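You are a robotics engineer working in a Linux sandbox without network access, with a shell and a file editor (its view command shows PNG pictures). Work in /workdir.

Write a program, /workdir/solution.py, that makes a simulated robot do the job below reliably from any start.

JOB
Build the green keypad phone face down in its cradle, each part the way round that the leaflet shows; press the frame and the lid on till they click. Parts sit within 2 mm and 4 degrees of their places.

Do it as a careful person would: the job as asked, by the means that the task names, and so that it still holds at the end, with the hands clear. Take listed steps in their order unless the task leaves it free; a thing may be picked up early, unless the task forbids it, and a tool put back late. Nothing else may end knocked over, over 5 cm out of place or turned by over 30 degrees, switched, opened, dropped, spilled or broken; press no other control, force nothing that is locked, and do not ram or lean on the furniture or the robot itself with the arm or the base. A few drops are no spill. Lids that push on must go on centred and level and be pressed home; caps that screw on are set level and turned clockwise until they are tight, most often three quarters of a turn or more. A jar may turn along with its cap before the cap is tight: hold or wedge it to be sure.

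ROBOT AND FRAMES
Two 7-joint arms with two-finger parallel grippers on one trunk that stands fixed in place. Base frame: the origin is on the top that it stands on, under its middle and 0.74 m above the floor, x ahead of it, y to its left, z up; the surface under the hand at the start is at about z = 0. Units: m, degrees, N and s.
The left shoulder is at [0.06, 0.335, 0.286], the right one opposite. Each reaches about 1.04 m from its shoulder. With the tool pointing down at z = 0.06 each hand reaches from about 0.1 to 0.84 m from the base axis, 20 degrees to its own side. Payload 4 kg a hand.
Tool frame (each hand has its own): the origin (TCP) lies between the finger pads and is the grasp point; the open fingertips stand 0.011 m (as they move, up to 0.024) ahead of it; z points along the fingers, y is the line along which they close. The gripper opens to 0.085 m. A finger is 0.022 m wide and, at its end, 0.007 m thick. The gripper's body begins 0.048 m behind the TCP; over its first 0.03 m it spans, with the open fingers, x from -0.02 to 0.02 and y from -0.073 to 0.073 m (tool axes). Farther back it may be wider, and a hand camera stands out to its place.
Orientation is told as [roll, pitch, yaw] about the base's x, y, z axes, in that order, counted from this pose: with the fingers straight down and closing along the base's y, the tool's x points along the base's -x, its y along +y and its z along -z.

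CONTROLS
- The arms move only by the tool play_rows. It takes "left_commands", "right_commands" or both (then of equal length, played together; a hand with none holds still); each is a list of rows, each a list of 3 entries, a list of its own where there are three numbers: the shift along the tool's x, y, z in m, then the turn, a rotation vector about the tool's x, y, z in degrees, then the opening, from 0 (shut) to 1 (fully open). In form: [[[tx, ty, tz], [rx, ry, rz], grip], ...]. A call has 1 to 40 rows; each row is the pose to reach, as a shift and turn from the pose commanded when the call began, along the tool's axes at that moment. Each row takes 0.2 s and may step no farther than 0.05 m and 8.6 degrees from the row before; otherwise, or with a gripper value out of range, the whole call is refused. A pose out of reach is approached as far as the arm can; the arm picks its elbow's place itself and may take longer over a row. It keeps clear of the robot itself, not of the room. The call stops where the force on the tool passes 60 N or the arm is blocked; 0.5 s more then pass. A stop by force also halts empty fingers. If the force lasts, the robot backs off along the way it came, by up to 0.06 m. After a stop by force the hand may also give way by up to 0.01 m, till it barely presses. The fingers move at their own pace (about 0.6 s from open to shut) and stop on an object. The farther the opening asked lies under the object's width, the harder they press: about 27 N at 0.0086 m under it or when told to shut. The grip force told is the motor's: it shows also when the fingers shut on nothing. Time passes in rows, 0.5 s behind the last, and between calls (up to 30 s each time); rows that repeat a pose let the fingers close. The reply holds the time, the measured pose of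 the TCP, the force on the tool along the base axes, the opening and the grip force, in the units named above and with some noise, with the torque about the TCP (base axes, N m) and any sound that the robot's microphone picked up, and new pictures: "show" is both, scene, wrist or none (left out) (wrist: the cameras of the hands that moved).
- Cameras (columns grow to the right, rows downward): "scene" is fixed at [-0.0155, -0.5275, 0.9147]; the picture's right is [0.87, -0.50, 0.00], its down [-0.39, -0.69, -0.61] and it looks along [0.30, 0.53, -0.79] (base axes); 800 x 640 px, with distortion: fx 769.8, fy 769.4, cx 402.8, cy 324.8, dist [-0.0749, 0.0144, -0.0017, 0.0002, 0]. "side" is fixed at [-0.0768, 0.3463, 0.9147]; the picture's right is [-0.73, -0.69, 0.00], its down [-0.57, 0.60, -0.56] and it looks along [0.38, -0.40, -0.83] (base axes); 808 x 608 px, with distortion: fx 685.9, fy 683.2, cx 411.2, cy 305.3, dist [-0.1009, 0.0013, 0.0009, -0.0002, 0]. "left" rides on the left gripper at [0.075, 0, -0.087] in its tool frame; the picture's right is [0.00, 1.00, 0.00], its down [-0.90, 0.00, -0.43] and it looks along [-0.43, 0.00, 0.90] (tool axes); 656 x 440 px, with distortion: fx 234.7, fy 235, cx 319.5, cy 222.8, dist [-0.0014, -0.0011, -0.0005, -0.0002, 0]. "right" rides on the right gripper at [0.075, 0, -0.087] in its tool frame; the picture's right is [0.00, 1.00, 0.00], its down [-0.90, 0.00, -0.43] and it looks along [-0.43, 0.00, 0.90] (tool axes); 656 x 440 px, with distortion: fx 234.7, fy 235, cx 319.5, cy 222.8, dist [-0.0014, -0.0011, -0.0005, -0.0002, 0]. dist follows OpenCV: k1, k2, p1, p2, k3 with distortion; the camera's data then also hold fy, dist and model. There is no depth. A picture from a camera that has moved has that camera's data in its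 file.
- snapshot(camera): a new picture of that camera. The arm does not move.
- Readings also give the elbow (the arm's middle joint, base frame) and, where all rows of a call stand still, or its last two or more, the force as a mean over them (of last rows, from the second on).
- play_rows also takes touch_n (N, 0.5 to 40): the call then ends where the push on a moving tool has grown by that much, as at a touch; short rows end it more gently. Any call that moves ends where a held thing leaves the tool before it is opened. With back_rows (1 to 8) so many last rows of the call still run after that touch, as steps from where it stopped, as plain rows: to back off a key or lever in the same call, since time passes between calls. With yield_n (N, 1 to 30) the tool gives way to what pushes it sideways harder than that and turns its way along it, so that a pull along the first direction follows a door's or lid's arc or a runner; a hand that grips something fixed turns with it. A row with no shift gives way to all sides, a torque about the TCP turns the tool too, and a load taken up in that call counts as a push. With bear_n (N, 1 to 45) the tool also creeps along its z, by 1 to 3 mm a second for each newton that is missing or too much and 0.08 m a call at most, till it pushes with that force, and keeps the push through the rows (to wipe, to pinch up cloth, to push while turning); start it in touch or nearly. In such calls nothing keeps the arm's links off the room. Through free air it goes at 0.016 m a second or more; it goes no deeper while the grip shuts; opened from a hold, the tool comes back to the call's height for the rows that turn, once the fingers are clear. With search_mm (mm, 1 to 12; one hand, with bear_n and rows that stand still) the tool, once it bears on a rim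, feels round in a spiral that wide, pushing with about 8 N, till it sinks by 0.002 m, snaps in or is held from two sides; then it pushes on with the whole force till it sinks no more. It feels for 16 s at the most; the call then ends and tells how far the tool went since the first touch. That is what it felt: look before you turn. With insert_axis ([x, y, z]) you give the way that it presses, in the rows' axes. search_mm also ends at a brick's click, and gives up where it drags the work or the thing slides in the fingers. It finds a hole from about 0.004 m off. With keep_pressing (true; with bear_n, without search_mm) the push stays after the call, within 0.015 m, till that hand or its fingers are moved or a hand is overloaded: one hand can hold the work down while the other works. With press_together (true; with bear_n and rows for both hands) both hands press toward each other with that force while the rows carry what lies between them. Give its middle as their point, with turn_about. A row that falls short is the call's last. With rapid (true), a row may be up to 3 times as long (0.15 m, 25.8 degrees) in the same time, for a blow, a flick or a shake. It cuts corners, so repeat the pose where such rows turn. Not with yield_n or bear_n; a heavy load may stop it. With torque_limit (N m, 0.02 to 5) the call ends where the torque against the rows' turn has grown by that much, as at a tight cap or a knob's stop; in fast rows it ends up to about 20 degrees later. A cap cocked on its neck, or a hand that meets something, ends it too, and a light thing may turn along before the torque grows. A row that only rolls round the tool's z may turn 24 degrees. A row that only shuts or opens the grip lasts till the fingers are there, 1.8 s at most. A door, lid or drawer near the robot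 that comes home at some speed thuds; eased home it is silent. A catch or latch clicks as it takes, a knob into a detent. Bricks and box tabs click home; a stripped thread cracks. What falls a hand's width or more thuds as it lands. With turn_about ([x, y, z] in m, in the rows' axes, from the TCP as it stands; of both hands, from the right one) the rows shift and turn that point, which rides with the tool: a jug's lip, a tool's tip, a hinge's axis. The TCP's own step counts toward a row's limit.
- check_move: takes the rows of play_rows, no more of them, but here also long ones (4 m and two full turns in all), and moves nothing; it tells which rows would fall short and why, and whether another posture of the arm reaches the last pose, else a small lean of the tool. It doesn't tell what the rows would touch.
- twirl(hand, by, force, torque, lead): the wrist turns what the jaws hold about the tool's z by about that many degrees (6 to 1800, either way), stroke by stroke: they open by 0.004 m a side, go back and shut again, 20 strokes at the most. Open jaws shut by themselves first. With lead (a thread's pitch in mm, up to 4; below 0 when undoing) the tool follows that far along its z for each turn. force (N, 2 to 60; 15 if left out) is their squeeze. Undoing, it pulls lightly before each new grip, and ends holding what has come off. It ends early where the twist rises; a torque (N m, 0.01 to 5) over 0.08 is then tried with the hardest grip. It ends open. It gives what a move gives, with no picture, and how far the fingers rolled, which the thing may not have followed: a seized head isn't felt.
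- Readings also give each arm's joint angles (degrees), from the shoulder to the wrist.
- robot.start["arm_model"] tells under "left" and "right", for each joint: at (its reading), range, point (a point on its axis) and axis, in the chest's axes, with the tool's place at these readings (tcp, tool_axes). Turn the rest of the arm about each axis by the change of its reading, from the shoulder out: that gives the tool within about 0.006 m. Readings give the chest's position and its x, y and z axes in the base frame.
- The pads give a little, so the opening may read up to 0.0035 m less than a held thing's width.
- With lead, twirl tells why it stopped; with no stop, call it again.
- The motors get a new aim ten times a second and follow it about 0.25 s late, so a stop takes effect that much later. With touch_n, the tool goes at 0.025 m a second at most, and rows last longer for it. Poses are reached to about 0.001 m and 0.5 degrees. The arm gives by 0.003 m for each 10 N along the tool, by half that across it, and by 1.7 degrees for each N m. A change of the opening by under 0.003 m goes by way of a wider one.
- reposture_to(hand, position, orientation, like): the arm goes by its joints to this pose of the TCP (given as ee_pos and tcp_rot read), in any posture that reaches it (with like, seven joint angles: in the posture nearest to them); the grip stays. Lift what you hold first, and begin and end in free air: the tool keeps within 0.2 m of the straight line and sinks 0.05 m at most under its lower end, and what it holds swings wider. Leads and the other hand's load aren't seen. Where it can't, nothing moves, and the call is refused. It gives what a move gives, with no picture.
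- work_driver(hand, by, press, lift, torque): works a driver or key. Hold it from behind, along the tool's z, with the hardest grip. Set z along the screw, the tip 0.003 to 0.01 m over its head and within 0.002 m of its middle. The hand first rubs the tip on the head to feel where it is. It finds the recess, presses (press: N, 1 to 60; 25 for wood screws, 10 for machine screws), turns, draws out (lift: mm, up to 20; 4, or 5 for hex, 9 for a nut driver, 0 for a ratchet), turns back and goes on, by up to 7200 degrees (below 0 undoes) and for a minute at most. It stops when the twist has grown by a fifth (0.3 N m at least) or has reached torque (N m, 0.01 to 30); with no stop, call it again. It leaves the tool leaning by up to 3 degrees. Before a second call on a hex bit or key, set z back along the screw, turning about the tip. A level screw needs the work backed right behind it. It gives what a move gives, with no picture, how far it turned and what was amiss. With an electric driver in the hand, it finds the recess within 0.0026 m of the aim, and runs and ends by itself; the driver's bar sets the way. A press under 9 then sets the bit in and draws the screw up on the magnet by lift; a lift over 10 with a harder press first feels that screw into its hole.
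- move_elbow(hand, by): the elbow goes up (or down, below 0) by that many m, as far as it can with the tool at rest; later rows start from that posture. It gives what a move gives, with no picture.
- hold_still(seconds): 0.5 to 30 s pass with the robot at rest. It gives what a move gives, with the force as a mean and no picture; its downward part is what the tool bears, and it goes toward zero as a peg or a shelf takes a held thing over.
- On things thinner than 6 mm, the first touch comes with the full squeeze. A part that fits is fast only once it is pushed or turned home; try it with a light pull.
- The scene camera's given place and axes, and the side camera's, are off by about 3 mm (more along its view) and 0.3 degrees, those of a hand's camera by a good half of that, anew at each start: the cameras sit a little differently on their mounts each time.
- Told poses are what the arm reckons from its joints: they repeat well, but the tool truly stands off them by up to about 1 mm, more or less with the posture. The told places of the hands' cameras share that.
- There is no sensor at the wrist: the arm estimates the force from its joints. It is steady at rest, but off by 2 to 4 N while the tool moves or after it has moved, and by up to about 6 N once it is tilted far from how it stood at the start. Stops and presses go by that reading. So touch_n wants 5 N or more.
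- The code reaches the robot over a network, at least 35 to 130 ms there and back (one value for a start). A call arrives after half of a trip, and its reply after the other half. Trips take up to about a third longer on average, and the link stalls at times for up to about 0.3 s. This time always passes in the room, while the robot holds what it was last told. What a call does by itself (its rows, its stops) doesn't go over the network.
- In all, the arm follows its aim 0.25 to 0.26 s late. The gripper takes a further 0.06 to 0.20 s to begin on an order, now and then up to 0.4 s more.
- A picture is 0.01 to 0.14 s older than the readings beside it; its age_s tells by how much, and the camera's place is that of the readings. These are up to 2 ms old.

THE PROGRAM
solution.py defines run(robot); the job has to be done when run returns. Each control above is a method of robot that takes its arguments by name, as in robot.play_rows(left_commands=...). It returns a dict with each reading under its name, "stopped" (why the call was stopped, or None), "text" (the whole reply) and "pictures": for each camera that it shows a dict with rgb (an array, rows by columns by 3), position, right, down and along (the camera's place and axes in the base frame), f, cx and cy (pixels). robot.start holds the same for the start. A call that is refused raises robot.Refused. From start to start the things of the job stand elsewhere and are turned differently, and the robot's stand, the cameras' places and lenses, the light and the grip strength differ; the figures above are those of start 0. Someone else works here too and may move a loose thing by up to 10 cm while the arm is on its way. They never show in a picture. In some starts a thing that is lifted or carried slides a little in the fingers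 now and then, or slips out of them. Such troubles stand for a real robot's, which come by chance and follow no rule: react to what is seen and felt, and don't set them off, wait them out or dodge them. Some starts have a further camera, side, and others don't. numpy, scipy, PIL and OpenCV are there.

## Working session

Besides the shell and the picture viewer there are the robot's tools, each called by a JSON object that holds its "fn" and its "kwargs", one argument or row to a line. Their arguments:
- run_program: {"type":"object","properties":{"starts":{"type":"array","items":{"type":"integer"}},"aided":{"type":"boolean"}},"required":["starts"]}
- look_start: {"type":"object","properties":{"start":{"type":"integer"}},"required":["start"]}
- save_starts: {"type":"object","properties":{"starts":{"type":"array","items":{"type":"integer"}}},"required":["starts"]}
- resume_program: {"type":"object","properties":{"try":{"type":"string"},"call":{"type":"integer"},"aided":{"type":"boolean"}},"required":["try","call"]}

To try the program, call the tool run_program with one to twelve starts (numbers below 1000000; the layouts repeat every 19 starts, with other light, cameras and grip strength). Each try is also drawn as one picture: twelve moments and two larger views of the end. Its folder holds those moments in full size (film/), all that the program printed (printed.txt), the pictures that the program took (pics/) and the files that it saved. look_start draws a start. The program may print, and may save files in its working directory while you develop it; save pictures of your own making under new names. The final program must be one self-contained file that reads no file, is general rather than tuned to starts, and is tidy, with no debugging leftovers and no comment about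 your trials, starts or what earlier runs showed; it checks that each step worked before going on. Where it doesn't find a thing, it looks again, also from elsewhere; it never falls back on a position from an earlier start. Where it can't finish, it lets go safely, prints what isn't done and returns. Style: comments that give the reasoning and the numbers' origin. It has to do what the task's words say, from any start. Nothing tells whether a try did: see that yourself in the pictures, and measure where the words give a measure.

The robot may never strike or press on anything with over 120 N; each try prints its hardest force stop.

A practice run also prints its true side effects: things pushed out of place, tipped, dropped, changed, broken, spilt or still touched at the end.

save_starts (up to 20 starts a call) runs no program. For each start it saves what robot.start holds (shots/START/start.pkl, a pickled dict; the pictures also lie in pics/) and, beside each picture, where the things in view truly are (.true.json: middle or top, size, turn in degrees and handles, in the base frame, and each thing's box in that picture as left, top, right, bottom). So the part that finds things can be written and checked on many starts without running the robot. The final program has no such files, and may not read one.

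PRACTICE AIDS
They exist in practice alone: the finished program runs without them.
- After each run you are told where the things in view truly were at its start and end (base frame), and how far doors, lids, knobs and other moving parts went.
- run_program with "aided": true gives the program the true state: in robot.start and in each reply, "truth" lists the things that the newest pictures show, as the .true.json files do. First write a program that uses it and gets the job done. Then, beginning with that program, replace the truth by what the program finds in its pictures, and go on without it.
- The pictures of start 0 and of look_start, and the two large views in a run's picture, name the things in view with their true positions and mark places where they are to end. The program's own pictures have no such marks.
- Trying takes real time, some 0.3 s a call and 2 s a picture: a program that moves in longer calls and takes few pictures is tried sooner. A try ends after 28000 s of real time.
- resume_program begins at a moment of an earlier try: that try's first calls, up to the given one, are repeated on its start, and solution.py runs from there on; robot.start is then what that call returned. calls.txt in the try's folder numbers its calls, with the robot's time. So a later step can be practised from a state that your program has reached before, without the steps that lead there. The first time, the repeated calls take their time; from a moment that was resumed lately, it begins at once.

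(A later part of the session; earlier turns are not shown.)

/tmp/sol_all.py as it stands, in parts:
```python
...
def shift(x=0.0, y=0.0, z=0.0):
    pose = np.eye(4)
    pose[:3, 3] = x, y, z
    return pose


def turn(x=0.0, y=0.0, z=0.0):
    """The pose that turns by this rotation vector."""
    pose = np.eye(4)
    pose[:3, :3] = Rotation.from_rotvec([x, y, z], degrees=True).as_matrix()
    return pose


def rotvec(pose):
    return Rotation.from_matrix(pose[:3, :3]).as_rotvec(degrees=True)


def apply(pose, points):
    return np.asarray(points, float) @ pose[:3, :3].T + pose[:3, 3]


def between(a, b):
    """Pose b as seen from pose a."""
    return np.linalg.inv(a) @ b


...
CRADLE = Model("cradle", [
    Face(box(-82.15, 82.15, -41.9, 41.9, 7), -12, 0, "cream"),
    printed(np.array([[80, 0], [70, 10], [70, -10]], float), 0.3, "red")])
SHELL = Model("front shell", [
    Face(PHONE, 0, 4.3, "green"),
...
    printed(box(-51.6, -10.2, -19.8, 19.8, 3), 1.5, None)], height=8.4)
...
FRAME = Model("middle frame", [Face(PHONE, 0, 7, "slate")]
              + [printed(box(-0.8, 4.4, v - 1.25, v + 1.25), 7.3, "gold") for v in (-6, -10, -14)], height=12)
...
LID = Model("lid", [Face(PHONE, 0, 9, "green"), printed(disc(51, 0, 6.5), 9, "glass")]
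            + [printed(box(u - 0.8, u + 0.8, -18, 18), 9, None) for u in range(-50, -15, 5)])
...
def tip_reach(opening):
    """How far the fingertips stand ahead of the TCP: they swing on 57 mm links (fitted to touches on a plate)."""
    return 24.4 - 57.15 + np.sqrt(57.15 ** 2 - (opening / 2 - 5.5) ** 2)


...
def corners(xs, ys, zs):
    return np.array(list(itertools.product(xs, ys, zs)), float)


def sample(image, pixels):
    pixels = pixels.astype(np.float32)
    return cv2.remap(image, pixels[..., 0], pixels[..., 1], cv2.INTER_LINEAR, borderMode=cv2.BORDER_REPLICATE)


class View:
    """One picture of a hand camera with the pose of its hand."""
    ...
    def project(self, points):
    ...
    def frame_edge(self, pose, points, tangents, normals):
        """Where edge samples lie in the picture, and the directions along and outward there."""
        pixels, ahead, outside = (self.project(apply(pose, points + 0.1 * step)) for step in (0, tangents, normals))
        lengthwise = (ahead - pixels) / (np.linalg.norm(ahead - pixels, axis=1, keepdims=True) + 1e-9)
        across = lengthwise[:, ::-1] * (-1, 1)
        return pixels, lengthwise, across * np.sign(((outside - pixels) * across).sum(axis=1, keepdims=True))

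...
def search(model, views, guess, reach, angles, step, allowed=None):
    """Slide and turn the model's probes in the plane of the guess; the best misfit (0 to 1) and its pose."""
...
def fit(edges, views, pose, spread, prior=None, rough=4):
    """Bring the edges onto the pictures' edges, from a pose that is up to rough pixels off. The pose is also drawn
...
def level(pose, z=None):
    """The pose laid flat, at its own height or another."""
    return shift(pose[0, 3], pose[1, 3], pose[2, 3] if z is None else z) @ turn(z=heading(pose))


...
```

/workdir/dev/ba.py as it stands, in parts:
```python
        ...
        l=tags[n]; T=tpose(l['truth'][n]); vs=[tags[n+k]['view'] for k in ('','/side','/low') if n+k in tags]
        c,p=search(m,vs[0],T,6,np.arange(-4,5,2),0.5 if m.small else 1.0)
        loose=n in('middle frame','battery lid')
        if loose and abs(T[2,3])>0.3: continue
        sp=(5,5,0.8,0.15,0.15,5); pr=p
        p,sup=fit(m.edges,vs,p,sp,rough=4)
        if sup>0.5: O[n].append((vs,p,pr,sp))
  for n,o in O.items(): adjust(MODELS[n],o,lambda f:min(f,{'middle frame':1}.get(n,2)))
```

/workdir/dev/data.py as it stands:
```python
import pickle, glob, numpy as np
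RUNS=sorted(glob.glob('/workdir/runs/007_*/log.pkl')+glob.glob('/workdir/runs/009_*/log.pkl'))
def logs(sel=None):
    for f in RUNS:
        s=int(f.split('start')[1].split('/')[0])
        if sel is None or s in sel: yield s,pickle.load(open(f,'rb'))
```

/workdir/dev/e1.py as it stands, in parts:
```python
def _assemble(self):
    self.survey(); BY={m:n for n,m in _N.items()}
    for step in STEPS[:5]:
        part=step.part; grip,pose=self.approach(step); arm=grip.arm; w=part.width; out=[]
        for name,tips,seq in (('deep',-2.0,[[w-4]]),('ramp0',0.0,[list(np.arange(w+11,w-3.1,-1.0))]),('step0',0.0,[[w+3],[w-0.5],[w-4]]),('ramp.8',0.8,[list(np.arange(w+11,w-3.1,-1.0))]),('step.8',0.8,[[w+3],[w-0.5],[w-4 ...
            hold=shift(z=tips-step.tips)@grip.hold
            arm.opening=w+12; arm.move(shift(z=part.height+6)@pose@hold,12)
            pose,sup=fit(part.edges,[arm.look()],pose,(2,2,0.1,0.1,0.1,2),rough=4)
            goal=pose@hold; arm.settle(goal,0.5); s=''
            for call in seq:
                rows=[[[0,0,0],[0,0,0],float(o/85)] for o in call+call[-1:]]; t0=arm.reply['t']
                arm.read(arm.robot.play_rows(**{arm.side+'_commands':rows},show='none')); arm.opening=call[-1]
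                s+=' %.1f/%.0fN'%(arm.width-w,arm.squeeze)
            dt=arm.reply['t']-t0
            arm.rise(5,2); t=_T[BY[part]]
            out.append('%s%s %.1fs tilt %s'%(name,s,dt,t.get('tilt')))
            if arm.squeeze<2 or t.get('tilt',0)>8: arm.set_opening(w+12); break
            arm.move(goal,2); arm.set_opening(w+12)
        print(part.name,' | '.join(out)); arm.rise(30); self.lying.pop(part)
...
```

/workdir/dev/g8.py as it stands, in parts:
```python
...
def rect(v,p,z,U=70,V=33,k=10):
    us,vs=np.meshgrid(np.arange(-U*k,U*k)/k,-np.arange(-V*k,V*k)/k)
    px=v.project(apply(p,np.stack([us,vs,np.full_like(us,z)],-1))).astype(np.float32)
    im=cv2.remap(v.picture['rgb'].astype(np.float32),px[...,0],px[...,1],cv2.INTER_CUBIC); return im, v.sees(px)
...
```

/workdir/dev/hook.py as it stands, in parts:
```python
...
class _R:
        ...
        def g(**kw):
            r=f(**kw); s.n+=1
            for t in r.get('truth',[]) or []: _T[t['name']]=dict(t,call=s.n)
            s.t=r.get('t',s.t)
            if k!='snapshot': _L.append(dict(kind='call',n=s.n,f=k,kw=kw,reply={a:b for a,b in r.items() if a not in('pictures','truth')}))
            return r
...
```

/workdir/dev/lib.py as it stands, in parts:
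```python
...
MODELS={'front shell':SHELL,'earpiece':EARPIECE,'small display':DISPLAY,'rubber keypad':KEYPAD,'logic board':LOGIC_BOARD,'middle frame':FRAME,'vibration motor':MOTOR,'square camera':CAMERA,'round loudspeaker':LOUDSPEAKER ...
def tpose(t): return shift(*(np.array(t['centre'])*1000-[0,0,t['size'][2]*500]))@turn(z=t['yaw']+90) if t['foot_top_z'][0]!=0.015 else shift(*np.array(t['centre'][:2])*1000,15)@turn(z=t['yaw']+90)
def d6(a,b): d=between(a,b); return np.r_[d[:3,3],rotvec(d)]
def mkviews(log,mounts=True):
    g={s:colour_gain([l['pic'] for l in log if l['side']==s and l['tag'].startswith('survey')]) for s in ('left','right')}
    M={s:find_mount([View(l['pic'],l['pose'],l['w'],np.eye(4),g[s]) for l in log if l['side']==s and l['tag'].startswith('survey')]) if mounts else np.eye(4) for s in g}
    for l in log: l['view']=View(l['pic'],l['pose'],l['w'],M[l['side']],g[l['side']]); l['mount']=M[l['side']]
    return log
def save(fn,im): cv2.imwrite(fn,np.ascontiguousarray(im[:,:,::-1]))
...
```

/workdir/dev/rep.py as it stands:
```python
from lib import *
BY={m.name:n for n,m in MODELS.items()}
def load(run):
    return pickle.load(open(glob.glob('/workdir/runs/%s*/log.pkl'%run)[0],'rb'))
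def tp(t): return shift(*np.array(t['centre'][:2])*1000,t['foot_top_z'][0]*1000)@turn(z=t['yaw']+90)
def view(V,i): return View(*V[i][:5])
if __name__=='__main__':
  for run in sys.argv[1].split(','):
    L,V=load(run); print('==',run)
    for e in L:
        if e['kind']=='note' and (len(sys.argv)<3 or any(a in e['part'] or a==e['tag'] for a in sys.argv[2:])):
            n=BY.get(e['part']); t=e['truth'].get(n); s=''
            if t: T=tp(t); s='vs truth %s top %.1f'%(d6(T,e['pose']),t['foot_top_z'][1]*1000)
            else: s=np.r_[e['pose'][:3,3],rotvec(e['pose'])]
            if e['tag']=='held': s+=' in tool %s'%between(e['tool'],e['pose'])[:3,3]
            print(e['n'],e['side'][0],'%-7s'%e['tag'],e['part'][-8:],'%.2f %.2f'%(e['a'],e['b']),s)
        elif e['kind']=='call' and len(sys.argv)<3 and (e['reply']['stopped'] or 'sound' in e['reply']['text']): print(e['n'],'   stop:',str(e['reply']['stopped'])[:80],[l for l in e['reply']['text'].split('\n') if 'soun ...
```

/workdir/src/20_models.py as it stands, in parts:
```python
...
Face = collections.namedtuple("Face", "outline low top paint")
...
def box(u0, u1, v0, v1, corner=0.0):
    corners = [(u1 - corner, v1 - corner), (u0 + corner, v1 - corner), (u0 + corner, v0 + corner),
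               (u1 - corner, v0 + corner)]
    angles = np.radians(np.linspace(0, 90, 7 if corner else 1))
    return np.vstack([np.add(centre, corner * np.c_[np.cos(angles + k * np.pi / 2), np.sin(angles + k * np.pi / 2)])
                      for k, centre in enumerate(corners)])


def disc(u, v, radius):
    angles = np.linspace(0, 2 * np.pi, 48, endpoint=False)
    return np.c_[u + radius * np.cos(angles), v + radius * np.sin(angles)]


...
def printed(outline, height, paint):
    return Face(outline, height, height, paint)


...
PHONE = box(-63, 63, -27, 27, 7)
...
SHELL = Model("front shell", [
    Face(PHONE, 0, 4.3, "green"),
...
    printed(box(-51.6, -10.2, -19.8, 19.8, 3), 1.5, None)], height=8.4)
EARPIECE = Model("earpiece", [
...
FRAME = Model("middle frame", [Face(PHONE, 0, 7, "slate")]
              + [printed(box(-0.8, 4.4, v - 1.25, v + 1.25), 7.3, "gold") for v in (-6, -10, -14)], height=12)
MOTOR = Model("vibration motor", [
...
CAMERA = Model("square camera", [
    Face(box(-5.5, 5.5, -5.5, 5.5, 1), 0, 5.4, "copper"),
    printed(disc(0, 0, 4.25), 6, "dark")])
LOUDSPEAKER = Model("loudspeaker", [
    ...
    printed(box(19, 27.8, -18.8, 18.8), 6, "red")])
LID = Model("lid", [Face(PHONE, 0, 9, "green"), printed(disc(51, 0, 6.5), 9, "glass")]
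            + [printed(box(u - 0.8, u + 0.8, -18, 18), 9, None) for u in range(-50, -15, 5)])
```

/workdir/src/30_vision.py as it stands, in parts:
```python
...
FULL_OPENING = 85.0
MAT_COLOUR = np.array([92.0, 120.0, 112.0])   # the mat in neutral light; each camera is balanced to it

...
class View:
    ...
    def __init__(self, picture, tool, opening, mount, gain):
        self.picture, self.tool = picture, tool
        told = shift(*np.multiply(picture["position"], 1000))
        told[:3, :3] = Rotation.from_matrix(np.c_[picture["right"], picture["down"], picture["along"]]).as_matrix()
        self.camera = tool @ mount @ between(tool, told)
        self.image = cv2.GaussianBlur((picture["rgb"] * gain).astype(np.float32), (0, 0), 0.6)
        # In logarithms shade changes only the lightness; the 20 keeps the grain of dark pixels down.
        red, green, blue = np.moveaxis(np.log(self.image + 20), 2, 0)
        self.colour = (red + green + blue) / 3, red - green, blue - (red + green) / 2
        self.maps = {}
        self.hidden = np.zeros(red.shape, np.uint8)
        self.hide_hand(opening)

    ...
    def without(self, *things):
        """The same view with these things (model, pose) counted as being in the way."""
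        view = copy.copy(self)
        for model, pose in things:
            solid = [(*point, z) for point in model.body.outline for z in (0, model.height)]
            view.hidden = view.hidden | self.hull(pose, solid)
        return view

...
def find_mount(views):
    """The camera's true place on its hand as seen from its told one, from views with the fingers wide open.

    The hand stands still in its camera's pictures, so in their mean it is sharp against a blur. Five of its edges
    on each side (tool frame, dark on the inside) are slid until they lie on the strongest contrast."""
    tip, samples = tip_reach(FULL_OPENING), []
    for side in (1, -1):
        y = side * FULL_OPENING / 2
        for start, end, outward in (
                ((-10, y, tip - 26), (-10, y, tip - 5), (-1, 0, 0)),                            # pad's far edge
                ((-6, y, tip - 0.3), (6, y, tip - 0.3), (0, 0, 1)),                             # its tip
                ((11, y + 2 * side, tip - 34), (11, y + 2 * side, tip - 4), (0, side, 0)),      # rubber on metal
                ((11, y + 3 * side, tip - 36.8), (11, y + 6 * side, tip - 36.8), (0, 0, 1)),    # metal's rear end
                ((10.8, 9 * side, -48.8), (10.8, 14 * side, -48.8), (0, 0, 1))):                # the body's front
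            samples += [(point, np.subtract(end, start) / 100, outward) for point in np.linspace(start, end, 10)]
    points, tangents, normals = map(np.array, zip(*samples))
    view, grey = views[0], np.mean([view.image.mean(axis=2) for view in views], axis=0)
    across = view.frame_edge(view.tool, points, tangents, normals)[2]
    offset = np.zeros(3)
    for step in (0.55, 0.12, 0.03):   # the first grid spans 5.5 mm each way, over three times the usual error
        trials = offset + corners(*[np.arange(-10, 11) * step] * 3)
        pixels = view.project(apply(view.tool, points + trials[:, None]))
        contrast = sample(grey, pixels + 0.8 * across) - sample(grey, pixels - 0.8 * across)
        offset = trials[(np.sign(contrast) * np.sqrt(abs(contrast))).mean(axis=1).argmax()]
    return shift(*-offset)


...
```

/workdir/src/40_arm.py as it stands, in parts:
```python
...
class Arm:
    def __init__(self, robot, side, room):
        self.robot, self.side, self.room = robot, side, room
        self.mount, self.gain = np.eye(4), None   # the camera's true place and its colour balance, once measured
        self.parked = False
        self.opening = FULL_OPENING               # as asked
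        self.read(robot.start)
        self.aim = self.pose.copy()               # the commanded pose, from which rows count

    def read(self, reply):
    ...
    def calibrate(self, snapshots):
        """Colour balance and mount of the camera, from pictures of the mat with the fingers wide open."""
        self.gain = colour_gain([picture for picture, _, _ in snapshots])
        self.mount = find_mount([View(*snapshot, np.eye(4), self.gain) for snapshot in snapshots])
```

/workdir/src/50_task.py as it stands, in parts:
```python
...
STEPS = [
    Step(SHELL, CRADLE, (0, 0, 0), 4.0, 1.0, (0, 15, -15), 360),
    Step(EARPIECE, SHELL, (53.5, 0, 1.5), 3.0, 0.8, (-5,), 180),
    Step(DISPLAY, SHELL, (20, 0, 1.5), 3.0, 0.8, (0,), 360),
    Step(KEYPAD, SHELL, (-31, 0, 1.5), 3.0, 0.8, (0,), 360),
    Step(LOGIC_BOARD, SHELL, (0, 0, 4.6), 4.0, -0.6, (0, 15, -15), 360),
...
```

{"fn": "run_program", "kwargs": {
  "starts": [0,5,9],
  "aided": true
}}

```text
start 0: the program ran to its end; ended at 115 s after 83 calls; force stops 0; side effects: none; picture: runs/011_start0/film.png
truly, at the start (base frame, m): front shell middle [0.342, 0.24, 0.019], turned -83.0 degrees; rubber keypad middle [0.218, 0.224, 0.017], turned -83.0 degrees; small display middle [0.23, 0.13, 0.017], turned -83.0 degrees; earpiece middle [0.262, -0.206, 0.017], turned -93.0 degrees; logic board middle [0.354, 0.146, 0.017], turned -83.0 degrees; round loudspeaker middle [0.307, -0.208, 0.018], turned -93.0 degrees; square camera middle [0.303, -0.264, 0.018], turned -93.0 degrees; vibration motor middle [0.259, -0.262, 0.018], turned -93.0 degrees; slim battery middle [0.286, -0.145, 0.018], turned -93.0 degrees; middle frame middle [0.179, -0.001, 0.006], turned -51.0 degrees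; battery lid middle [0.428, -0.349, 0.009], turned -139.0 degrees; keypad phone leaflet middle [0.611, 0.026, 0.133], turned -90.0 degrees; rear parts board middle [0.362, -0.208, 0.008], turned -93.0 degrees; front parts board middle [0.303, 0.187, 0.008], turned -83.0 degrees; red scrap tray middle [0.31, 0.445, 0.011], turned -90.0 degrees; camera leaflet middle [0.609, 0.6, 0.133], turned -90.0 degrees
truly, at the end (base frame, m): front shell middle [0.343, 0.244, 0.019], turned -83.0 degrees; rubber keypad middle [0.218, 0.224, 0.017], turned -83.0 degrees; small display middle [0.23, 0.13, 0.017], turned -83.0 degrees; earpiece middle [0.262, -0.206, 0.017], turned -93.0 degrees; logic board middle [0.354, 0.146, 0.017], turned -83.0 degrees; round loudspeaker middle [0.307, -0.208, 0.018], turned -93.0 degrees; square camera middle [0.303, -0.264, 0.018], turned -93.0 degrees; vibration motor middle [0.259, -0.262, 0.018], turned -93.0 degrees; slim battery middle [0.286, -0.145, 0.018], turned -93.0 degrees; middle frame middle [0.179, -0.001, 0.006], turned -51.0 degrees; battery lid middle [0.428, -0.349, 0.009], turned -139.0 degrees; front parts board middle [0.303, 0.187, 0.008], turned -83.0 degrees; black rubber pad middle [0.14, -0.715, 0.018], turned -90.0 degrees; pink phone body middle [0.24, -0.715, 0.019], turned -90.0 degrees; red scrap tray middle [0.31, 0.445, 0.011], turned -90.0 degrees; phone parts board middle [0.24, -0.715, 0.008], turned -90.0 degrees
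front shell deep -0.1/11N 1.4s tilt 3 | ramp0 -0.1/8N 3.8s tilt 1 | step0 3.7/0N -0.1/1N -0.1/10N 1.1s tilt 1 | ramp.8 -0.1/6N 4.4s tilt 0 | step.8 3.7/0N -0.1/1N -0.1/9N 1.2s tilt 0 | direct0 -0.1/11N 1.3s tilt 2 | direct.8 -0.1/3N 1.1s tilt 1
Traceback (most recent call last):
  File "solution.py", line 1050, in run
    try: _run(_rob)
         ~~~~^^^^^^
  File "solution.py", line 1016, in run
    job.assemble()
    ~~~~~~~~~~~~^^
  File "solution.py", line 1058, in _assemble
    part=step.part; grip,pose=self.approach(step); arm=grip.arm; w=part.width; out=[]
                              ~~~~~~~~~~~~~^^^^^^
  File "solution.py", line 884, in approach
    grip = self.plan(step, self.lying[part], self.seat(step))
                                             ~~~~~~~~~^^^^^^
  File "solution.py", line 851, in seat
    return self.cradle @ self.built[step.base] @ shift(*step.seat)
                         ~~~~~~~~~~^^^^^^^^^^^
KeyError: <<run_path>.Model object at 0x7f4c0a1274d0>

calls 83 t 114.6

start 5: the program ran to its end; ended at 121 s after 84 calls; force stops 0; side effects: none; picture: runs/011_start5/film.png
truly, at the start (base frame, m): front shell middle [0.302, 0.251, 0.019], turned -75.0 degrees; rubber keypad middle [0.182, 0.218, 0.017], turned -75.0 degrees; small display middle [0.206, 0.128, 0.017], turned -75.0 degrees; earpiece middle [0.223, -0.184, 0.017], turned -93.0 degrees; logic board middle [0.327, 0.16, 0.017], turned -75.0 degrees; round loudspeaker middle [0.268, -0.186, 0.018], turned -93.0 degrees; square camera middle [0.265, -0.242, 0.018], turned -93.0 degrees; vibration motor middle [0.22, -0.24, 0.018], turned -93.0 degrees; slim battery middle [0.247, -0.123, 0.018], turned -93.0 degrees; middle frame middle [0.339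, -0.149, 0.014], turned -175.0 degrees; battery lid middle [0.192, -0.332, 0.004], turned -91.0 degrees; keypad phone leaflet middle [0.613, -0.115, 0.133], turned -88.0 degrees; rear parts board middle [0.323, -0.186, 0.008], turned -93.0 degrees; front parts board middle [0.271, 0.194, 0.008], turned -75.0 degrees; red scrap tray middle [0.31, 0.445, 0.011], turned -90.0 degrees
truly, at the end (base frame, m): front shell middle [0.307, 0.236, 0.019], turned -75.0 degrees; rubber keypad middle [0.182, 0.218, 0.017], turned -75.0 degrees; small display middle [0.206, 0.128, 0.017], turned -75.0 degrees; earpiece middle [0.223, -0.184, 0.017], turned -93.0 degrees; logic board middle [0.327, 0.16, 0.017], turned -75.0 degrees; round loudspeaker middle [0.268, -0.186, 0.018], turned -93.0 degrees; square camera middle [0.265, -0.242, 0.018], turned -93.0 degrees; vibration motor middle [0.22, -0.24, 0.018], turned -93.0 degrees; slim battery middle [0.247, -0.123, 0.018], turned -93.0 degrees; middle frame middle [0.339, -0.149, 0.014], turned -175.0 degrees; battery lid middle [0.192, -0.332, 0.004], turned -91.0 degrees; front parts board middle [0.271, 0.194, 0.008], turned -75.0 degrees; black rubber pad middle [0.14, -0.715, 0.018], turned -90.0 degrees; pink phone body middle [0.24, -0.715, 0.019], turned -90.0 degrees; phone parts board middle [0.24, -0.715, 0.008], turned -90.0 degrees; red scrap tray middle [0.31, 0.445, 0.011], turned -90.0 degrees
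front shell deep 0.0/13N 1.4s tilt 5 | ramp0 0.0/10N 4.8s tilt 1 | step0 3.6/0N 0.0/1N 0.0/16N 1.3s tilt 0 | ramp.8 0.0/11N 4.2s tilt 0 | step.8 3.2/0N 0.0/2N 0.0/15N 1.2s tilt 1 | direct0 0.0/14N 1.2s tilt 0 | direct.8 0.0/5N 1.2s tilt 0
Traceback (most recent call last):
  File "solution.py", line 1050, in run
    try: _run(_rob)
         ~~~~^^^^^^
  File "solution.py", line 1016, in run
    job.assemble()
    ~~~~~~~~~~~~^^
  File "solution.py", line 1058, in _assemble
    part=step.part; grip,pose=self.approach(step); arm=grip.arm; w=part.width; out=[]
                              ~~~~~~~~~~~~~^^^^^^
  File "solution.py", line 884, in approach
    grip = self.plan(step, self.lying[part], self.seat(step))
                                             ~~~~~~~~~^^^^^^
  File "solution.py", line 851, in seat
    return self.cradle @ self.built[step.base] @ shift(*step.seat)
                         ~~~~~~~~~~^^^^^^^^^^^
KeyError: <<run_path>.Model object at 0x7fbf232bf4d0>

calls 84 t 121.3

start 9: the program ran to its end; ended at 128 s after 84 calls; force stops 0; side effects: none; picture: runs/011_start9/film.png
truly, at the start (base frame, m): front shell middle [0.398, 0.185, 0.019], turned -94.0 degrees; rubber keypad middle [0.273, 0.195, 0.017], turned -94.0 degrees; small display middle [0.266, 0.101, 0.017], turned -94.0 degrees; earpiece middle [0.212, -0.303, 0.017], turned -89.0 degrees; logic board middle [0.391, 0.092, 0.017], turned -94.0 degrees; round loudspeaker middle [0.257, -0.302, 0.018], turned -89.0 degrees; square camera middle [0.258, -0.358, 0.018], turned -89.0 degrees; vibration motor middle [0.213, -0.359, 0.018], turned -89.0 degrees; slim battery middle [0.231, -0.24, 0.018], turned -89.0 degrees; middle frame middle [0.356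, -0.249, 0.014], turned -89.0 degrees; battery lid middle [0.349, -0.386, 0.012], turned -178.0 degrees; keypad phone leaflet middle [0.598, -0.068, 0.133], turned -89.0 degrees; rear parts board middle [0.312, -0.297, 0.008], turned -89.0 degrees; front parts board middle [0.35, 0.142, 0.008], turned -94.0 degrees
truly, at the end (base frame, m): front shell middle [0.397, 0.182, 0.019], turned -95.0 degrees; rubber keypad middle [0.273, 0.195, 0.017], turned -94.0 degrees; small display middle [0.266, 0.101, 0.017], turned -94.0 degrees; earpiece middle [0.212, -0.303, 0.017], turned -89.0 degrees; logic board middle [0.391, 0.092, 0.017], turned -94.0 degrees; round loudspeaker middle [0.257, -0.302, 0.018], turned -89.0 degrees; square camera middle [0.258, -0.358, 0.018], turned -89.0 degrees; vibration motor middle [0.213, -0.359, 0.018], turned -89.0 degrees; slim battery middle [0.231, -0.24, 0.018], turned -89.0 degrees; middle frame middle [0.356, -0.249, 0.014], turned -89.0 degrees; battery lid middle [0.349, -0.386, 0.012], turned -178.0 degrees; front parts board middle [0.35, 0.142, 0.008], turned -94.0 degrees; black rubber pad middle [0.14, -0.765, 0.018], turned -90.0 degrees; pink phone body middle [0.24, -0.765, 0.019], turned -90.0 degrees; phone parts board middle [0.24, -0.765, 0.008], turned -90.0 degrees; red scrap tray middle [0.31, 0.395, 0.011], turned -90.0 degrees
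front shell deep 0.0/19N 1.2s tilt 1 | ramp0 0.0/15N 4.0s tilt 0 | step0 3.2/0N 0.0/2N 0.0/22N 1.2s tilt 1 | ramp.8 0.0/14N 4.2s tilt 1 | step.8 3.2/0N 0.0/2N 0.0/18N 1.2s tilt 1 | direct0 0.0/20N 1.3s tilt 2 | direct.8 0.0/5N 1.4s tilt 2
Traceback (most recent call last):
  File "solution.py", line 1050, in run
    try: _run(_rob)
         ~~~~^^^^^^
  File "solution.py", line 1016, in run
    job.assemble()
    ~~~~~~~~~~~~^^
  File "solution.py", line 1058, in _assemble
    part=step.part; grip,pose=self.approach(step); arm=grip.arm; w=part.width; out=[]
                              ~~~~~~~~~~~~~^^^^^^
  File "solution.py", line 884, in approach
    grip = self.plan(step, self.lying[part], self.seat(step))
                                             ~~~~~~~~~^^^^^^
  File "solution.py", line 851, in seat
    return self.cradle @ self.built[step.base] @ shift(*step.seat)
                         ~~~~~~~~~~^^^^^^^^^^^
KeyError: <<run_path>.Model object at 0x7f6e4bf274d0>

calls 84 t 127.6
```

```bash
cd /workdir; cat > dev/k1.py <<'EOF'
from rep import *
def fingers(v,w):
    # lateral place of each pad from the rubber/metal line, and its tip from the metal's rear end
    tip=tip_reach(w); g=v.image.mean(2); out=[]
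    for side in (1,-1):
        y=side*w/2; S=[]
        for a,b,n in (((11,y+2*side,tip-34),(11,y+2*side,tip-4),(0,side,0)),((11,y+3*side,tip-36.8),(11,y+6*side,tip-36.8),(0,0,1))):
            S+=[(p,np.subtract(b,a)/100,n) for p in np.linspace(a,b,14)]
        P,T,N=map(np.array,zip(*S)); ac=v.frame_edge(v.tool,P,T,N)[2]
        tr=corners([0],np.arange(-4,4,0.05),np.arange(-2.5,2.5,0.1)); px=v.project(apply(v.tool,P+tr[:,None]))
        c=sample(g,px+0.8*ac)-sample(g,px-0.8*ac); out.append(tr[(np.sign(c)*np.sqrt(abs(c))).mean(1).argmax(),1:])
    return np.array(out).ravel()
if __name__=='__main__':
  for run in sys.argv[1].split(','):
    L,V=load(run); print(run)
    for i in range(len(V)):
        if i>=14: print('  ',i,'w %.1f'%V[i][2],fingers(view(V,i),V[i][2]))
EOF
python dev/k1.py 010_start5,011_start0,011_start9
```

```text
010_start5
   14 w 85.3 [1.8  0.3  1.55 0.4 ]
   15 w 85.3 [1.75 0.2  1.75 0.3 ]
   16 w 66.4 [ 1.2  -0.3   1.95 -0.1 ]
   17 w 54.0 [1.3 0.  2.3 0.1]
   18 w 54.0 [0.4  0.1  1.35 0.4 ]
   19 w 54.0 [ 0.95 -0.2   1.95  0.  ]
   20 w 85.3 [1.4 0.4 1.2 0.5]
   21 w 85.3 [1.7 0.2 1.5 0.3]
   22 w 85.3 [1.55 0.7  0.8  0.9 ]
   23 w 30.4 [1.6 0.6 1.8 0.5]
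011_start0
   14 w 85.1 [-1.75 -1.7  -0.05 -1.4 ]
   15 w 85.1 [-1.6 -1.3 -0.2 -1.1]
   16 w 66.5 [-1.3  -1.5   0.15 -1.1 ]
   17 w 66.5 [-1.55 -1.6  -0.2  -1.2 ]
   18 w 65.5 [-1.15 -1.3  -0.1  -1.1 ]
   19 w 66.8 [-1.7  -1.4   0.05 -1.2 ]
   20 w 66.8 [-1.9  -1.2  -0.35 -0.9 ]
   21 w 66.5 [-1.5  -1.5  -0.35 -0.9 ]
   22 w 66.5 [-1.5 -1.8 -0.2 -1.5]
011_start9
   14 w 85.2 [-0.65 -1.4   1.8  -1.7 ]
   15 w 85.2 [-0.65 -1.9   1.65 -2.2 ]
   16 w 66.4 [-0.65 -2.    1.55 -2.  ]
   17 w 66.4 [-0.4 -2.   1.9 -2.2]
   18 w 66.4 [-0.65 -2.1   1.65 -2.2 ]
   19 w 66.4 [-0.5 -1.8  1.6 -2. ]
   20 w 66.4 [-0.5 -2.   1.7 -2.2]
   21 w 66.4 [-0.6  -1.3   1.65 -1.6 ]
   22 w 66.4 [-0.35 -1.5   1.6  -1.7 ]
```

```bash
cd /workdir; cat > dev/k2.py <<'EOF'
from rep import *
for run in ('010_start5','011_start0'):
    L,V=load(run); print(run)
    for i in list(range(0,4))+list(range(8,11))+list(range(14,18)):
        v=View(V[i][0],V[i][1],V[i][2],np.eye(4),V[i][4]); c=between(v.tool,v.camera); print(i,c[:3,3],rotvec(c),V[i][3][:3,3],V[i][0].get('age_s'))
for s,log in logs([5]):
    mkviews(log,False); a=np.array([between(l['view'].tool,l['view'].camera)[:3,3] for l in log]); print(a.mean(0),a.std(0),a[:4])
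EOF
python dev/k2.py
```

```text
010_start5
0 [ 74.98   0.16 -88.18] [-20.08 -20.07  88.39] [0. 0. 0.] 0.077
1 [ 74.47  -0.12 -88.38] [-19.98 -19.99  88.46] [0. 0. 0.] 0.106
2 [ 74.45  -0.03 -87.99] [-20.   -19.98  88.41] [0. 0. 0.] 0.103
3 [ 74.22  -0.53 -87.82] [-20.03 -20.01  88.46] [0. 0. 0.] 0.081
8 [ 75.55  -1.03 -87.45] [-19.93 -19.92  88.34] [0. 0. 0.] 0.103
9 [ 75.44  -0.74 -87.37] [-19.85 -19.89  88.46] [0. 0. 0.] 0.095
10 [ 76.09  -0.8  -87.62] [-19.83 -19.88  88.52] [0. 0. 0.] 0.1
14 [ 76.01   0.6  -87.3 ] [-20.12 -19.95  88.41] [-0.37  0.55 -1.04] 0.101
15 [ 75.82   0.85 -87.2 ] [-20.08 -19.99  88.47] [-0.37  0.55 -1.04] 0.074
16 [ 75.41   0.51 -87.34] [-20.09 -19.93  88.4 ] [-0.37  0.55 -1.04] 0.093
17 [ 75.58   0.81 -87.24] [-20.01 -19.94  88.38] [-0.37  0.55 -1.04] 0.088
011_start0
0 [ 75.11  -0.52 -87.77] [-20.08 -19.99  88.34] [0. 0. 0.] 0.086
1 [ 74.97  -0.6  -88.15] [-20.02 -19.92  88.4 ] [0. 0. 0.] 0.101
2 [ 75.07  -0.45 -88.19] [-19.96 -19.98  88.41] [0. 0. 0.] 0.078
3 [ 75.22  -0.06 -88.29] [-19.94 -19.94  88.41] [0. 0. 0.] 0.083
8 [ 75.02   0.78 -87.25] [-19.89 -20.    88.41] [0. 0. 0.] 0.102
9 [ 74.85   1.17 -86.97] [-19.86 -20.    88.35] [0. 0. 0.] 0.103
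10 [ 74.55   0.71 -87.26] [-19.93 -19.82  88.34] [0. 0. 0.] 0.097
14 [ 73.86  -0.4  -87.39] [-20.05 -19.89  88.38] [-1.04 -2.2  -1.53] 0.079
15 [ 73.99  -0.28 -87.29] [-19.96 -19.91  88.39] [-1.04 -2.2  -1.53] 0.107
16 [ 74.13   0.01 -87.66] [-19.97 -19.87  88.42] [-1.04 -2.2  -1.53] 0.086
17 [ 74.19  -0.27 -87.39] [-20.01 -19.96  88.4 ] [-1.04 -2.2  -1.53] 0.093
[ 75.6    0.27 -87.53] [0.47 0.56 0.41] [[ 74.94   0.51 -87.89]
 [ 74.41   0.01 -87.64]
 [ 75.99  -0.88 -87.43]
 [ 75.14  -0.89 -87.69]]
```

```bash
cd /workdir; cat > dev/k2.py <<'EOF'
from rep import *
for s,log in logs([5,0,4,12,9]):
    mkviews(log,False)
    for side in ('left','right'):
        vs=[l['view'] for l in log if l['side']==side]
        A=np.vstack([np.c_[v.tool[:3,:3],np.eye(3)] for v in vs]); b=np.concatenate([v.camera[:3,3]-v.tool[:3,3] for v in vs])
        x=np.linalg.lstsq(np.vstack([A,[0,0,1,0,0,0]]),np.r_[b,-87.5],rcond=None)[0]
        R=np.array([rotvec(between(v.tool,v.camera)) for v in vs])
        print(s,side,len(vs),x,(A@x-b).reshape(-1,3).std(0),R.mean(0),R.std(0))
print(log[0]['pic']['position'],log[0]['pic']['right'])
L,V=load('011_start0')
cs=[e for e in L if e['kind']=='call']
print(np.array([e['reply']['right_ee_pos'] for e in cs[-40:]]).std(0)*1000,np.array([e['reply']['right_tcp_rot'] for e in cs[-40:]]).std(0))
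EOF
python dev/k2.py; python - <<'EOF'
import pickle,numpy as np
for s in (0,1,2,3):
    st=pickle.load(open(f'/workdir/shots/{s}/start.pkl','rb'))
    for k in ('left','right'):
        p=st['pictures'][k]; print(s,k,(np.array(p['position'])-st[k+'_ee_pos'])*1000,st[k+'_tcp_rot'],p['along'])
EOF
```

```text
12 left 16 [ 75.17   0.07 -87.5    0.56  -0.83  -0.18] [0.12 0.21 0.22] [-20.04 -19.98  88.46] [0.06 0.05 0.03]
12 right 18 [ 75.01   0.12 -87.38  -0.06  -0.34   0.7 ] [0.19 0.18 0.13] [-19.95 -20.01  88.46] [0.06 0.07 0.03]
4 left 21 [ 75.14  -0.07 -87.5   -0.66  -0.89  -0.16] [0.2  0.21 0.3 ] [-20.08 -19.85  88.31] [0.14 0.05 0.04]
4 right 11 [ 74.97   0.07 -87.5   -0.25   0.01   0.42] [0.18 0.3  0.22] [-20.17 -19.97  88.3 ] [0.07 0.12 0.02]
0 left 23 [ 75.25  -0.05 -87.5   -1.26   0.17  -0.1 ] [0.17 0.18 0.15] [-19.96 -19.94  88.39] [0.05 0.04 0.03]
0 right 11 [ 75.09   0.04 -87.5   -0.29   0.39   0.55] [0.14 0.12 0.2 ] [-19.99 -19.96  88.41] [0.05 0.06 0.04]
5 left 23 [ 74.98   0.09 -87.49   1.    -0.47  -0.2 ] [0.16 0.29 0.26] [-20.02 -19.93  88.42] [0.08 0.05 0.03]
5 right 11 [ 75.     0.04 -87.5    0.21  -0.24   0.52] [0.16 0.2  0.18] [-20.08 -19.96  88.4 ] [0.04 0.09 0.03]
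9 left 23 [ 75.21   0.36 -87.49  -0.97  -0.67  -0.11] [0.2  0.22 0.21] [-19.96 -19.93  88.4 ] [0.07 0.05 0.03]
9 right 9 [ 75.28   0.04 -87.56  -0.44  -0.05   0.49] [0.31 0.31 0.22] [-19.99 -20.04  88.4 ] [0.07 0.09 0.04]
[ 0.35 -0.06  0.26] [ 1. -0. -0.]
[0. 0. 0.] [0. 0. 0.]
0 left [-76.1   0.2  87.3] [0.0, 0.0, 0.0] [ 4.308e-01 -3.000e-04 -9.024e-01]
0 right [-75.4   0.5  87.9] [-0.1, -0.1, 0.0] [ 0.4323 -0.0017 -0.9017]
1 left [-74.3  -0.5  87.4] [0.1, -0.1, -0.1] [ 0.432  -0.0012 -0.9019]
1 right [-75.2  -0.1  88. ] [0.1, -0.1, -0.5] [ 0.4332 -0.004  -0.9014]
2 left [-76.5   0.1  87.2] [0.1, -0.1, -0.2] [ 0.4313 -0.0015 -0.9023]
2 right [-75.4   0.3  88.1] [0.0, 0.0, -0.1] [ 4.304e-01 -5.000e-04 -9.026e-01]
3 left [-75.   -1.9  87.3] [0.1, 0.0, 0.0] [ 0.4308  0.0024 -0.9024]
3 right [-75.5  -0.6  88.4] [0.1, 0.1, 0.0] [ 0.4292  0.0013 -0.9032]
```

```bash
cd /workdir; cat > dev/k3.py <<'EOF'
from lib import *
a=np.radians(25.5)
NOM=shift(75,0,-87.5); NOM[:3,:3]=np.c_[[0,1,0],[-np.cos(a),0,-np.sin(a)],[-np.sin(a),0,np.cos(a)]]
def told(p):
    t=shift(*np.multiply(p["position"],1000)); t[:3,:3]=Rotation.from_matrix(np.c_[p["right"],p["down"],p["along"]]).as_matrix(); return t
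R=[]
for variant in 'AB':
  E=collections.defaultdict(list); Ms=[]
  for s,log in logs():
    for l in log:
        p=l['pic']; t=told(p); R.append(rotvec(between(l['pose']@NOM,t)))
        if variant=='A':
            c=l['pose']@NOM; p.update(position=c[:3,3]/1000,right=c[:3,0],down=c[:3,1],along=c[:3,2])
        else: l['pose']=t@np.linalg.inv(NOM)
    mkviews(log); tags={l['tag']:l for l in log}
    Ms+=[next(l for l in log if l['side']==k)['mount'][:3,3] for k in ('left','right')]
    for n,m in MODELS.items():
        if n not in tags or n+'/side' not in tags or m in (FRAME,LID): continue
        l=tags[n]; T=tpose(l['truth'][n]); vs=[l['view'],tags[n+'/side']['view']]
        c,p=search(m,vs,T,6,np.arange(-4,5,2),0.5 if m.small else 1.0)
        p,sup=fit(m.edges,vs,p,(5,5,3,0.2,0.2,5)); E[s,l['side']].append(np.r_[p[:3,3]-T[:3,3],d6(T,p)[3:]]); E[n].append(p[:3,3]-T[:3,3])
  G=[np.array(v) for k,v in E.items() if not isinstance(k,str) and len(v)>2]
  print(variant,'all',np.vstack(G).mean(0),np.vstack(G).std(0),'within',np.sqrt(np.mean([g.var(0,ddof=1) for g in G],0)),'mount',np.mean(Ms,0),np.std(Ms,0))
  print('   ',' '.join('%s %s'%(k[-6:],np.mean(v,0)) for k,v in E.items() if isinstance(k,str)))
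print(np.mean(R,0),np.std(R,0))
EOF
python dev/k3.py
```

```text
A all [0.5  0.16 0.19 0.   0.01 0.03] [0.78 0.56 0.75 0.04 0.1  1.67] within [0.67 0.34 0.58 0.04 0.1  1.46] mount [0.14 0.5  0.17] [1.02 0.95 1.52]
     shell [1.69 0.15 0.3 ] rpiece [0.32 0.07 0.22] isplay [0.42 0.13 0.05] keypad [0.48 0.36 0.1 ]  board [0.47 0.13 0.01]  motor [0.31 0.25 0.51] camera [ 0.24  0.27 -0.34] peaker [0.52 0.04 0.08] attery [-0.18  0.06  0.36]
B all [ 0.73 -0.2   0.06 -0.    0.01  0.06] [1.12 0.73 0.89 0.03 0.12 1.87] within [0.69 0.36 0.56 0.03 0.12 1.62] mount [0.14 0.5  0.17] [1.02 0.95 1.52]
     shell [ 1.92 -0.27  0.2 ] rpiece [ 0.52 -0.25 -0.02] isplay [ 0.65 -0.12  0.21] keypad [0.65 0.19 0.73]  board [ 0.78 -0.38  0.01]  motor [ 0.33 -0.05 -0.11] camera [ 0.38 -0.09 -0.02] peaker [ 0.85 -0.38 -0.19] attery [ 0.12 -0.33 -0.05]
[ 0.02  0.02 -0.01] [0.06 0.08 0.07]
```

```bash
cd /workdir; python - <<'EOF'
s=open('src/30_vision.py').read()
s=s.replace('''        told = shift(*np.multiply(picture["position"], 1000))
        told[:3, :3] = Rotation.from_matrix(np.c_[picture["right"], picture["down"], picture["along"]]).as_matrix()
        self.camera = tool @ mount @ between(tool, told)
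''','''        self.camera = tool @ mount
''')
s=s.replace('''MAT_COLOUR =''','''# A hand camera's told place in the tool frame; its axes are the picture's right, its down and the line of sight.
TOLD_MOUNT = shift(75, 0, -87.5) @ turn(y=-25.5) @ turn(z=90)
MAT_COLOUR =''',1)
s=s.replace("    return shift(*-offset)","    return shift(*-offset) @ TOLD_MOUNT").replace('''"""The camera's true place on its hand as seen from its told one, from views''','''"""The camera's true place on its hand, from views''')
open('src/30_vision.py','w').write(s)
s=open('src/40_arm.py').read()
s=s.replace("self.mount, self.gain = np.eye(4), None ","self.mount, self.gain = TOLD_MOUNT, None").replace("View(*snapshot, np.eye(4), self.gain)","View(*snapshot, TOLD_MOUNT, self.gain)")
open('src/40_arm.py','w').write(s)
s=open('dev/lib.py').read()
s=s.replace("l['w'],np.eye(4),g[s])","l['w'],TOLD_MOUNT,g[s])").replace("if mounts else np.eye(4)","if mounts else TOLD_MOUNT")
open('dev/lib.py','w').write(s)
EOF
cat > dev/k4.py <<'EOF'
from rep import *
from k1 import fingers
from g8 import rect,grid
L,V=load('010_start5'); g=V[14][4]
M=find_mount([View(*V[i][:3],TOLD_MOUNT,g) for i in (8,9,10)]); print(M[:3,3],TOLD_MOUNT[:3,:3].T)
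vw=lambda i:View(*V[i][:3],M,g)
for i in (14,16,17,18,19,20,23): print(i,V[i][2],fingers(vw(i),V[i][2]))
v=vw(20); c,s=fit(CRADLE.edges,[v.without((SHELL,shift(350,-20,12)))],shift(350,-20,12),(4,4,2,.25,.25,2),rough=7); print(c[:3,3],s,between(c,v.camera)[:3,3])
p,s=fit(SHELL.edges,[v],c,(3,3,1,1,1,5)); print(d6(c,p),s)
im=rect(v,c,4.3,90,45,8)[0]
im=np.clip(im*1.6,0,255).astype(np.uint8)
for f in SHELL.faces:
    cam=between(c,v.camera)[:3,3]; o=cam[:2]+(f.outline-cam[:2])*(cam[2]-4.3)/(cam[2]-f.top)
    cv2.polylines(im,[np.round(((o*(1,-1))+(90,45))*8*16).astype(np.int32)],True,(255,0,0),1,cv2.LINE_AA,4)
save('out/a.png',im)
EOF
rm -f out/a.png; python dev/k4.py
```

```text
[ 75.31  -0.4  -88.42] [[ 0.    1.    0.  ]
 [-0.9   0.   -0.43]
 [-0.43  0.    0.9 ]]
14 85.3 [-0.1  0.1  0.1  0. ]
16 66.4 [-0.2  0.1  0.2  0.1]
17 54.0 [-0.5 -0.1  0.4 -0.1]
18 54.0 [-0.5 -0.1  0.5  0.1]
19 54.0 [-0.5  -0.1   0.45 -0.1 ]
20 85.3 [-0.05  0.1   0.05  0.  ]
23 30.4 [-0.25  0.    0.2  -0.2 ]
[349.89 -19.57  11.69] 0.9659090909090909 [ 77.03   0.08 131.62]
[ 1.96  0.1   0.38  0.49 -0.17 -0.05] 0.9048780487804878
```

View /workdir/out/a.png

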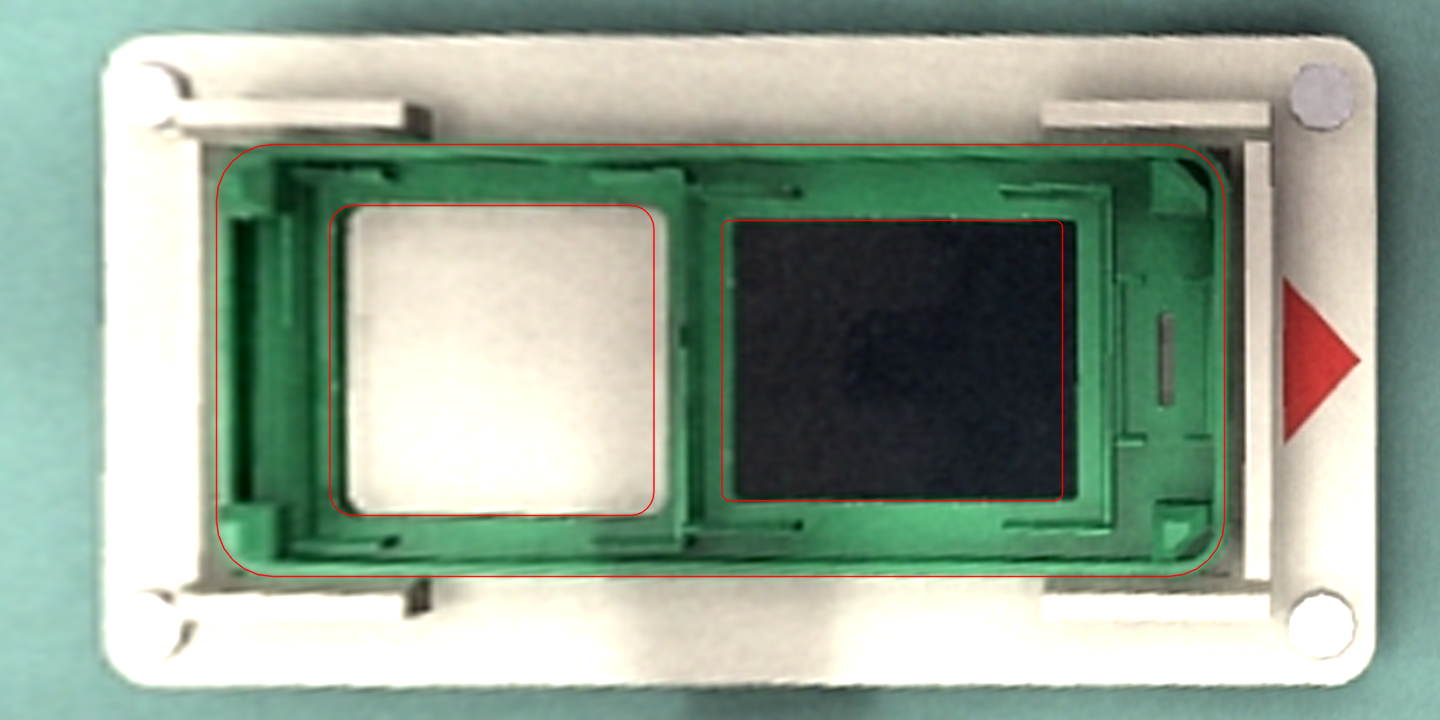

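```bash
cd /workdir; python - <<'EOF'
s=open('src/20_models.py').read()
s=s.replace('''    Face(PHONE, 0, 4.3, "green"),
    printed(box(-1.5, 42, -17.9, 17.9, 1), 1.5, "glass"),
    printed(box(-51.6, -10.2, -19.8, 19.8, 3), 1.5, None)]''','''    Face(PHONE, 0, 3.0, "green"),
    printed(box(0, 43.7, -17.9, 17.9, 1), 1.5, "glass"),
    printed(box(-49.8, -8.5, -19.8, 19.8, 3), 1.5, None)]''')
open('src/20_models.py','w').write(s)
s=open('dev/ba.py').read()
s=s.replace("c,p=search(m,vs[0],T,","c,p=search(m,vs,T,")
s=s.replace("""        if loose and abs(T[2,3])>0.3: continue
        sp=(5,5,0.8,0.15,0.15,5); pr=p
        p,sup=fit(m.edges,vs,p,sp,rough=4)
""","""        p,sup=fit(m.edges,vs,p,(5,5,2,4,4,5) if loose else (5,5,1,.2,.2,5),rough=8 if loose else 4)
        pr=p.copy(); ctr=np.array(l['truth'][n]['centre'])*1000; h={'front shell':8.4}.get(n,l['truth'][n]['size'][2]*1000)
        pr[:3,3]=(ctr-p[:3,2]*h/2 if loose else T[:3,3])+0.3*vs[0].tool[:3,0]+[0,0.15,0.15]
        sp=(0.7,0.7,0.7,3,3,5) if loose else (0.7,0.7,0.7,0.15,0.15,5)
        if not loose: pr=level(pr)
""")
open('dev/ba.py','w').write(s)
EOF
python dev/ba.py
```

```text
front shell 13 rms 0.37
   face 0 [-0.02 -0.04  0.08  0.08  0.43] sd z 0.19
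   face 1 [-0.21  0.33 -0.05  0.09  0.12] sd z 0.20
   face 2 [-0.34  0.03 -0.03  0.22  0.12] sd z 0.21
earpiece 13 rms 0.27
   face 0 [ 0.04  0.08 -0.06 -0.04 -0.06] sd z 0.19
   face 1 [ 0.06 -0.07  0.02  0.08  0.03] sd z 0.19
display 13 rms 0.27
   face 0 [ 0.   -0.02 -0.08 -0.08  0.13] sd z 0.19
   face 1 [ 0.03 -0.03 -0.04 -0.06  0.25] sd z 0.20
keypad 12 rms 0.21
   face 0 [-0.   -0.01  0.01  0.   -0.03] sd z 0.20
   face 1 [-0.03 -0.04 -0.05 -0.05 -0.01] sd z 0.25
   face 2 [-0.01 -0.04 -0.   -0.06 -0.04] sd z 0.20
logic board 13 rms 0.28
   face 0 [ 0.09  0.05  0.05  0.04 -0.16] sd z 0.19
   face 1 [ 0.07 -0.2   0.04 -0.07  0.2 ] sd z 0.29
   face 2 [-0.21  0.18 -0.    0.06 -0.13] sd z 0.20
middle frame 13 rms 0.25
   face 0 [-0.    0.01  0.02  0.02  0.04] sd z 0.19
   face 1 [ 0.14 -0.18 -0.   -0.05  0.21] sd z 0.20
vibration motor 12 rms 0.24
   face 0 [-0.06 -0.05  0.09  0.09  0.2 ] sd z 0.20
   face 1 [-0.16  0.09 -0.05  0.    0.28] sd z 0.20
square camera 13 rms 0.35
   face 0 [ 0.01  0.05  0.02  0.03 -0.61] sd z 0.19
   face 1 [ 0.22  0.07  0.08  0.16 -0.07] sd z 0.19
loudspeaker 13 rms 0.26
   face 0 [-0.01 -0.04 -0.11 -0.1  -0.18] sd z 0.20
   face 1 [-0.07 -0.04 -0.04 -0.01 -0.01] sd z 0.19
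battery 13 rms 0.28
   face 0 [ 0.    0.04 -0.03 -0.03  0.32] sd z 0.19
   face 1 [-0.16  0.09  0.02 -0.24 -0.24] sd z 0.21
lid 13 rms 0.32
   face 0 [-0.   -0.04 -0.04 -0.05 -0.19] sd z 0.19
   face 1 [-0.58  0.89  0.23  0.05  0.3 ] sd z 0.23
   face 2 [ 0.18  0.05 -0.04 -0.06  0.04] sd z 0.23
```

```bash
cd /workdir; python - <<'EOF'
s=open('src/20_models.py').read()
s=s.replace('Face(PHONE, 0, 3.0, "green")','Face(PHONE, 0, 3.4, "green")').replace('box(0, 43.7,','box(-0.3, 43.5,').replace('box(-49.8, -8.5,','box(-49.9, -8.8,')
s=s.replace('0, 5.4, "copper")','0, 4.8, "copper")').replace('disc(0, 0, 4.25)','disc(0, 0, 4.35)').replace('disc(51, 0, 6.5), 9,','disc(50.2, 0, 6.65), 9.2,').replace('u - 0.8, u + 0.8','u - 0.9, u + 0.9').replace('box(-0.8, 4.4,','box(-0.6, 4.5,')
open('src/20_models.py','w').write(s)
s=open('src/50_task.py').read()
s=s.replace('(53.5, 0, 1.5)','(55, 0, 1.5)').replace('(20, 0, 1.5)','(21.7, 0, 1.5)').replace('(-31, 0, 1.5)','(-29.3, 0, 1.5)')
open('src/50_task.py','w').write(s)
s=open('dev/e1.py').read()
s=s.replace("    for step in STEPS[:5]:","    self.built[SHELL]=np.eye(4)\n    for step in STEPS[1:5]:").replace("('deep',-2.0,[[w-4]]),","").replace("[[w-1.5]])","[[w-4]])").replace("tilt %s'%(name,s,dt,t.get('tilt'))","t%s'%(name,s,dt,t.get('tilt'))").replace("%.1fs","%.0fs")
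open('dev/e1.py','w').write(s)
EOF
cat src/*.py dev/hook.py dev/e1.py > solution.py
```

```text
(no output)
```

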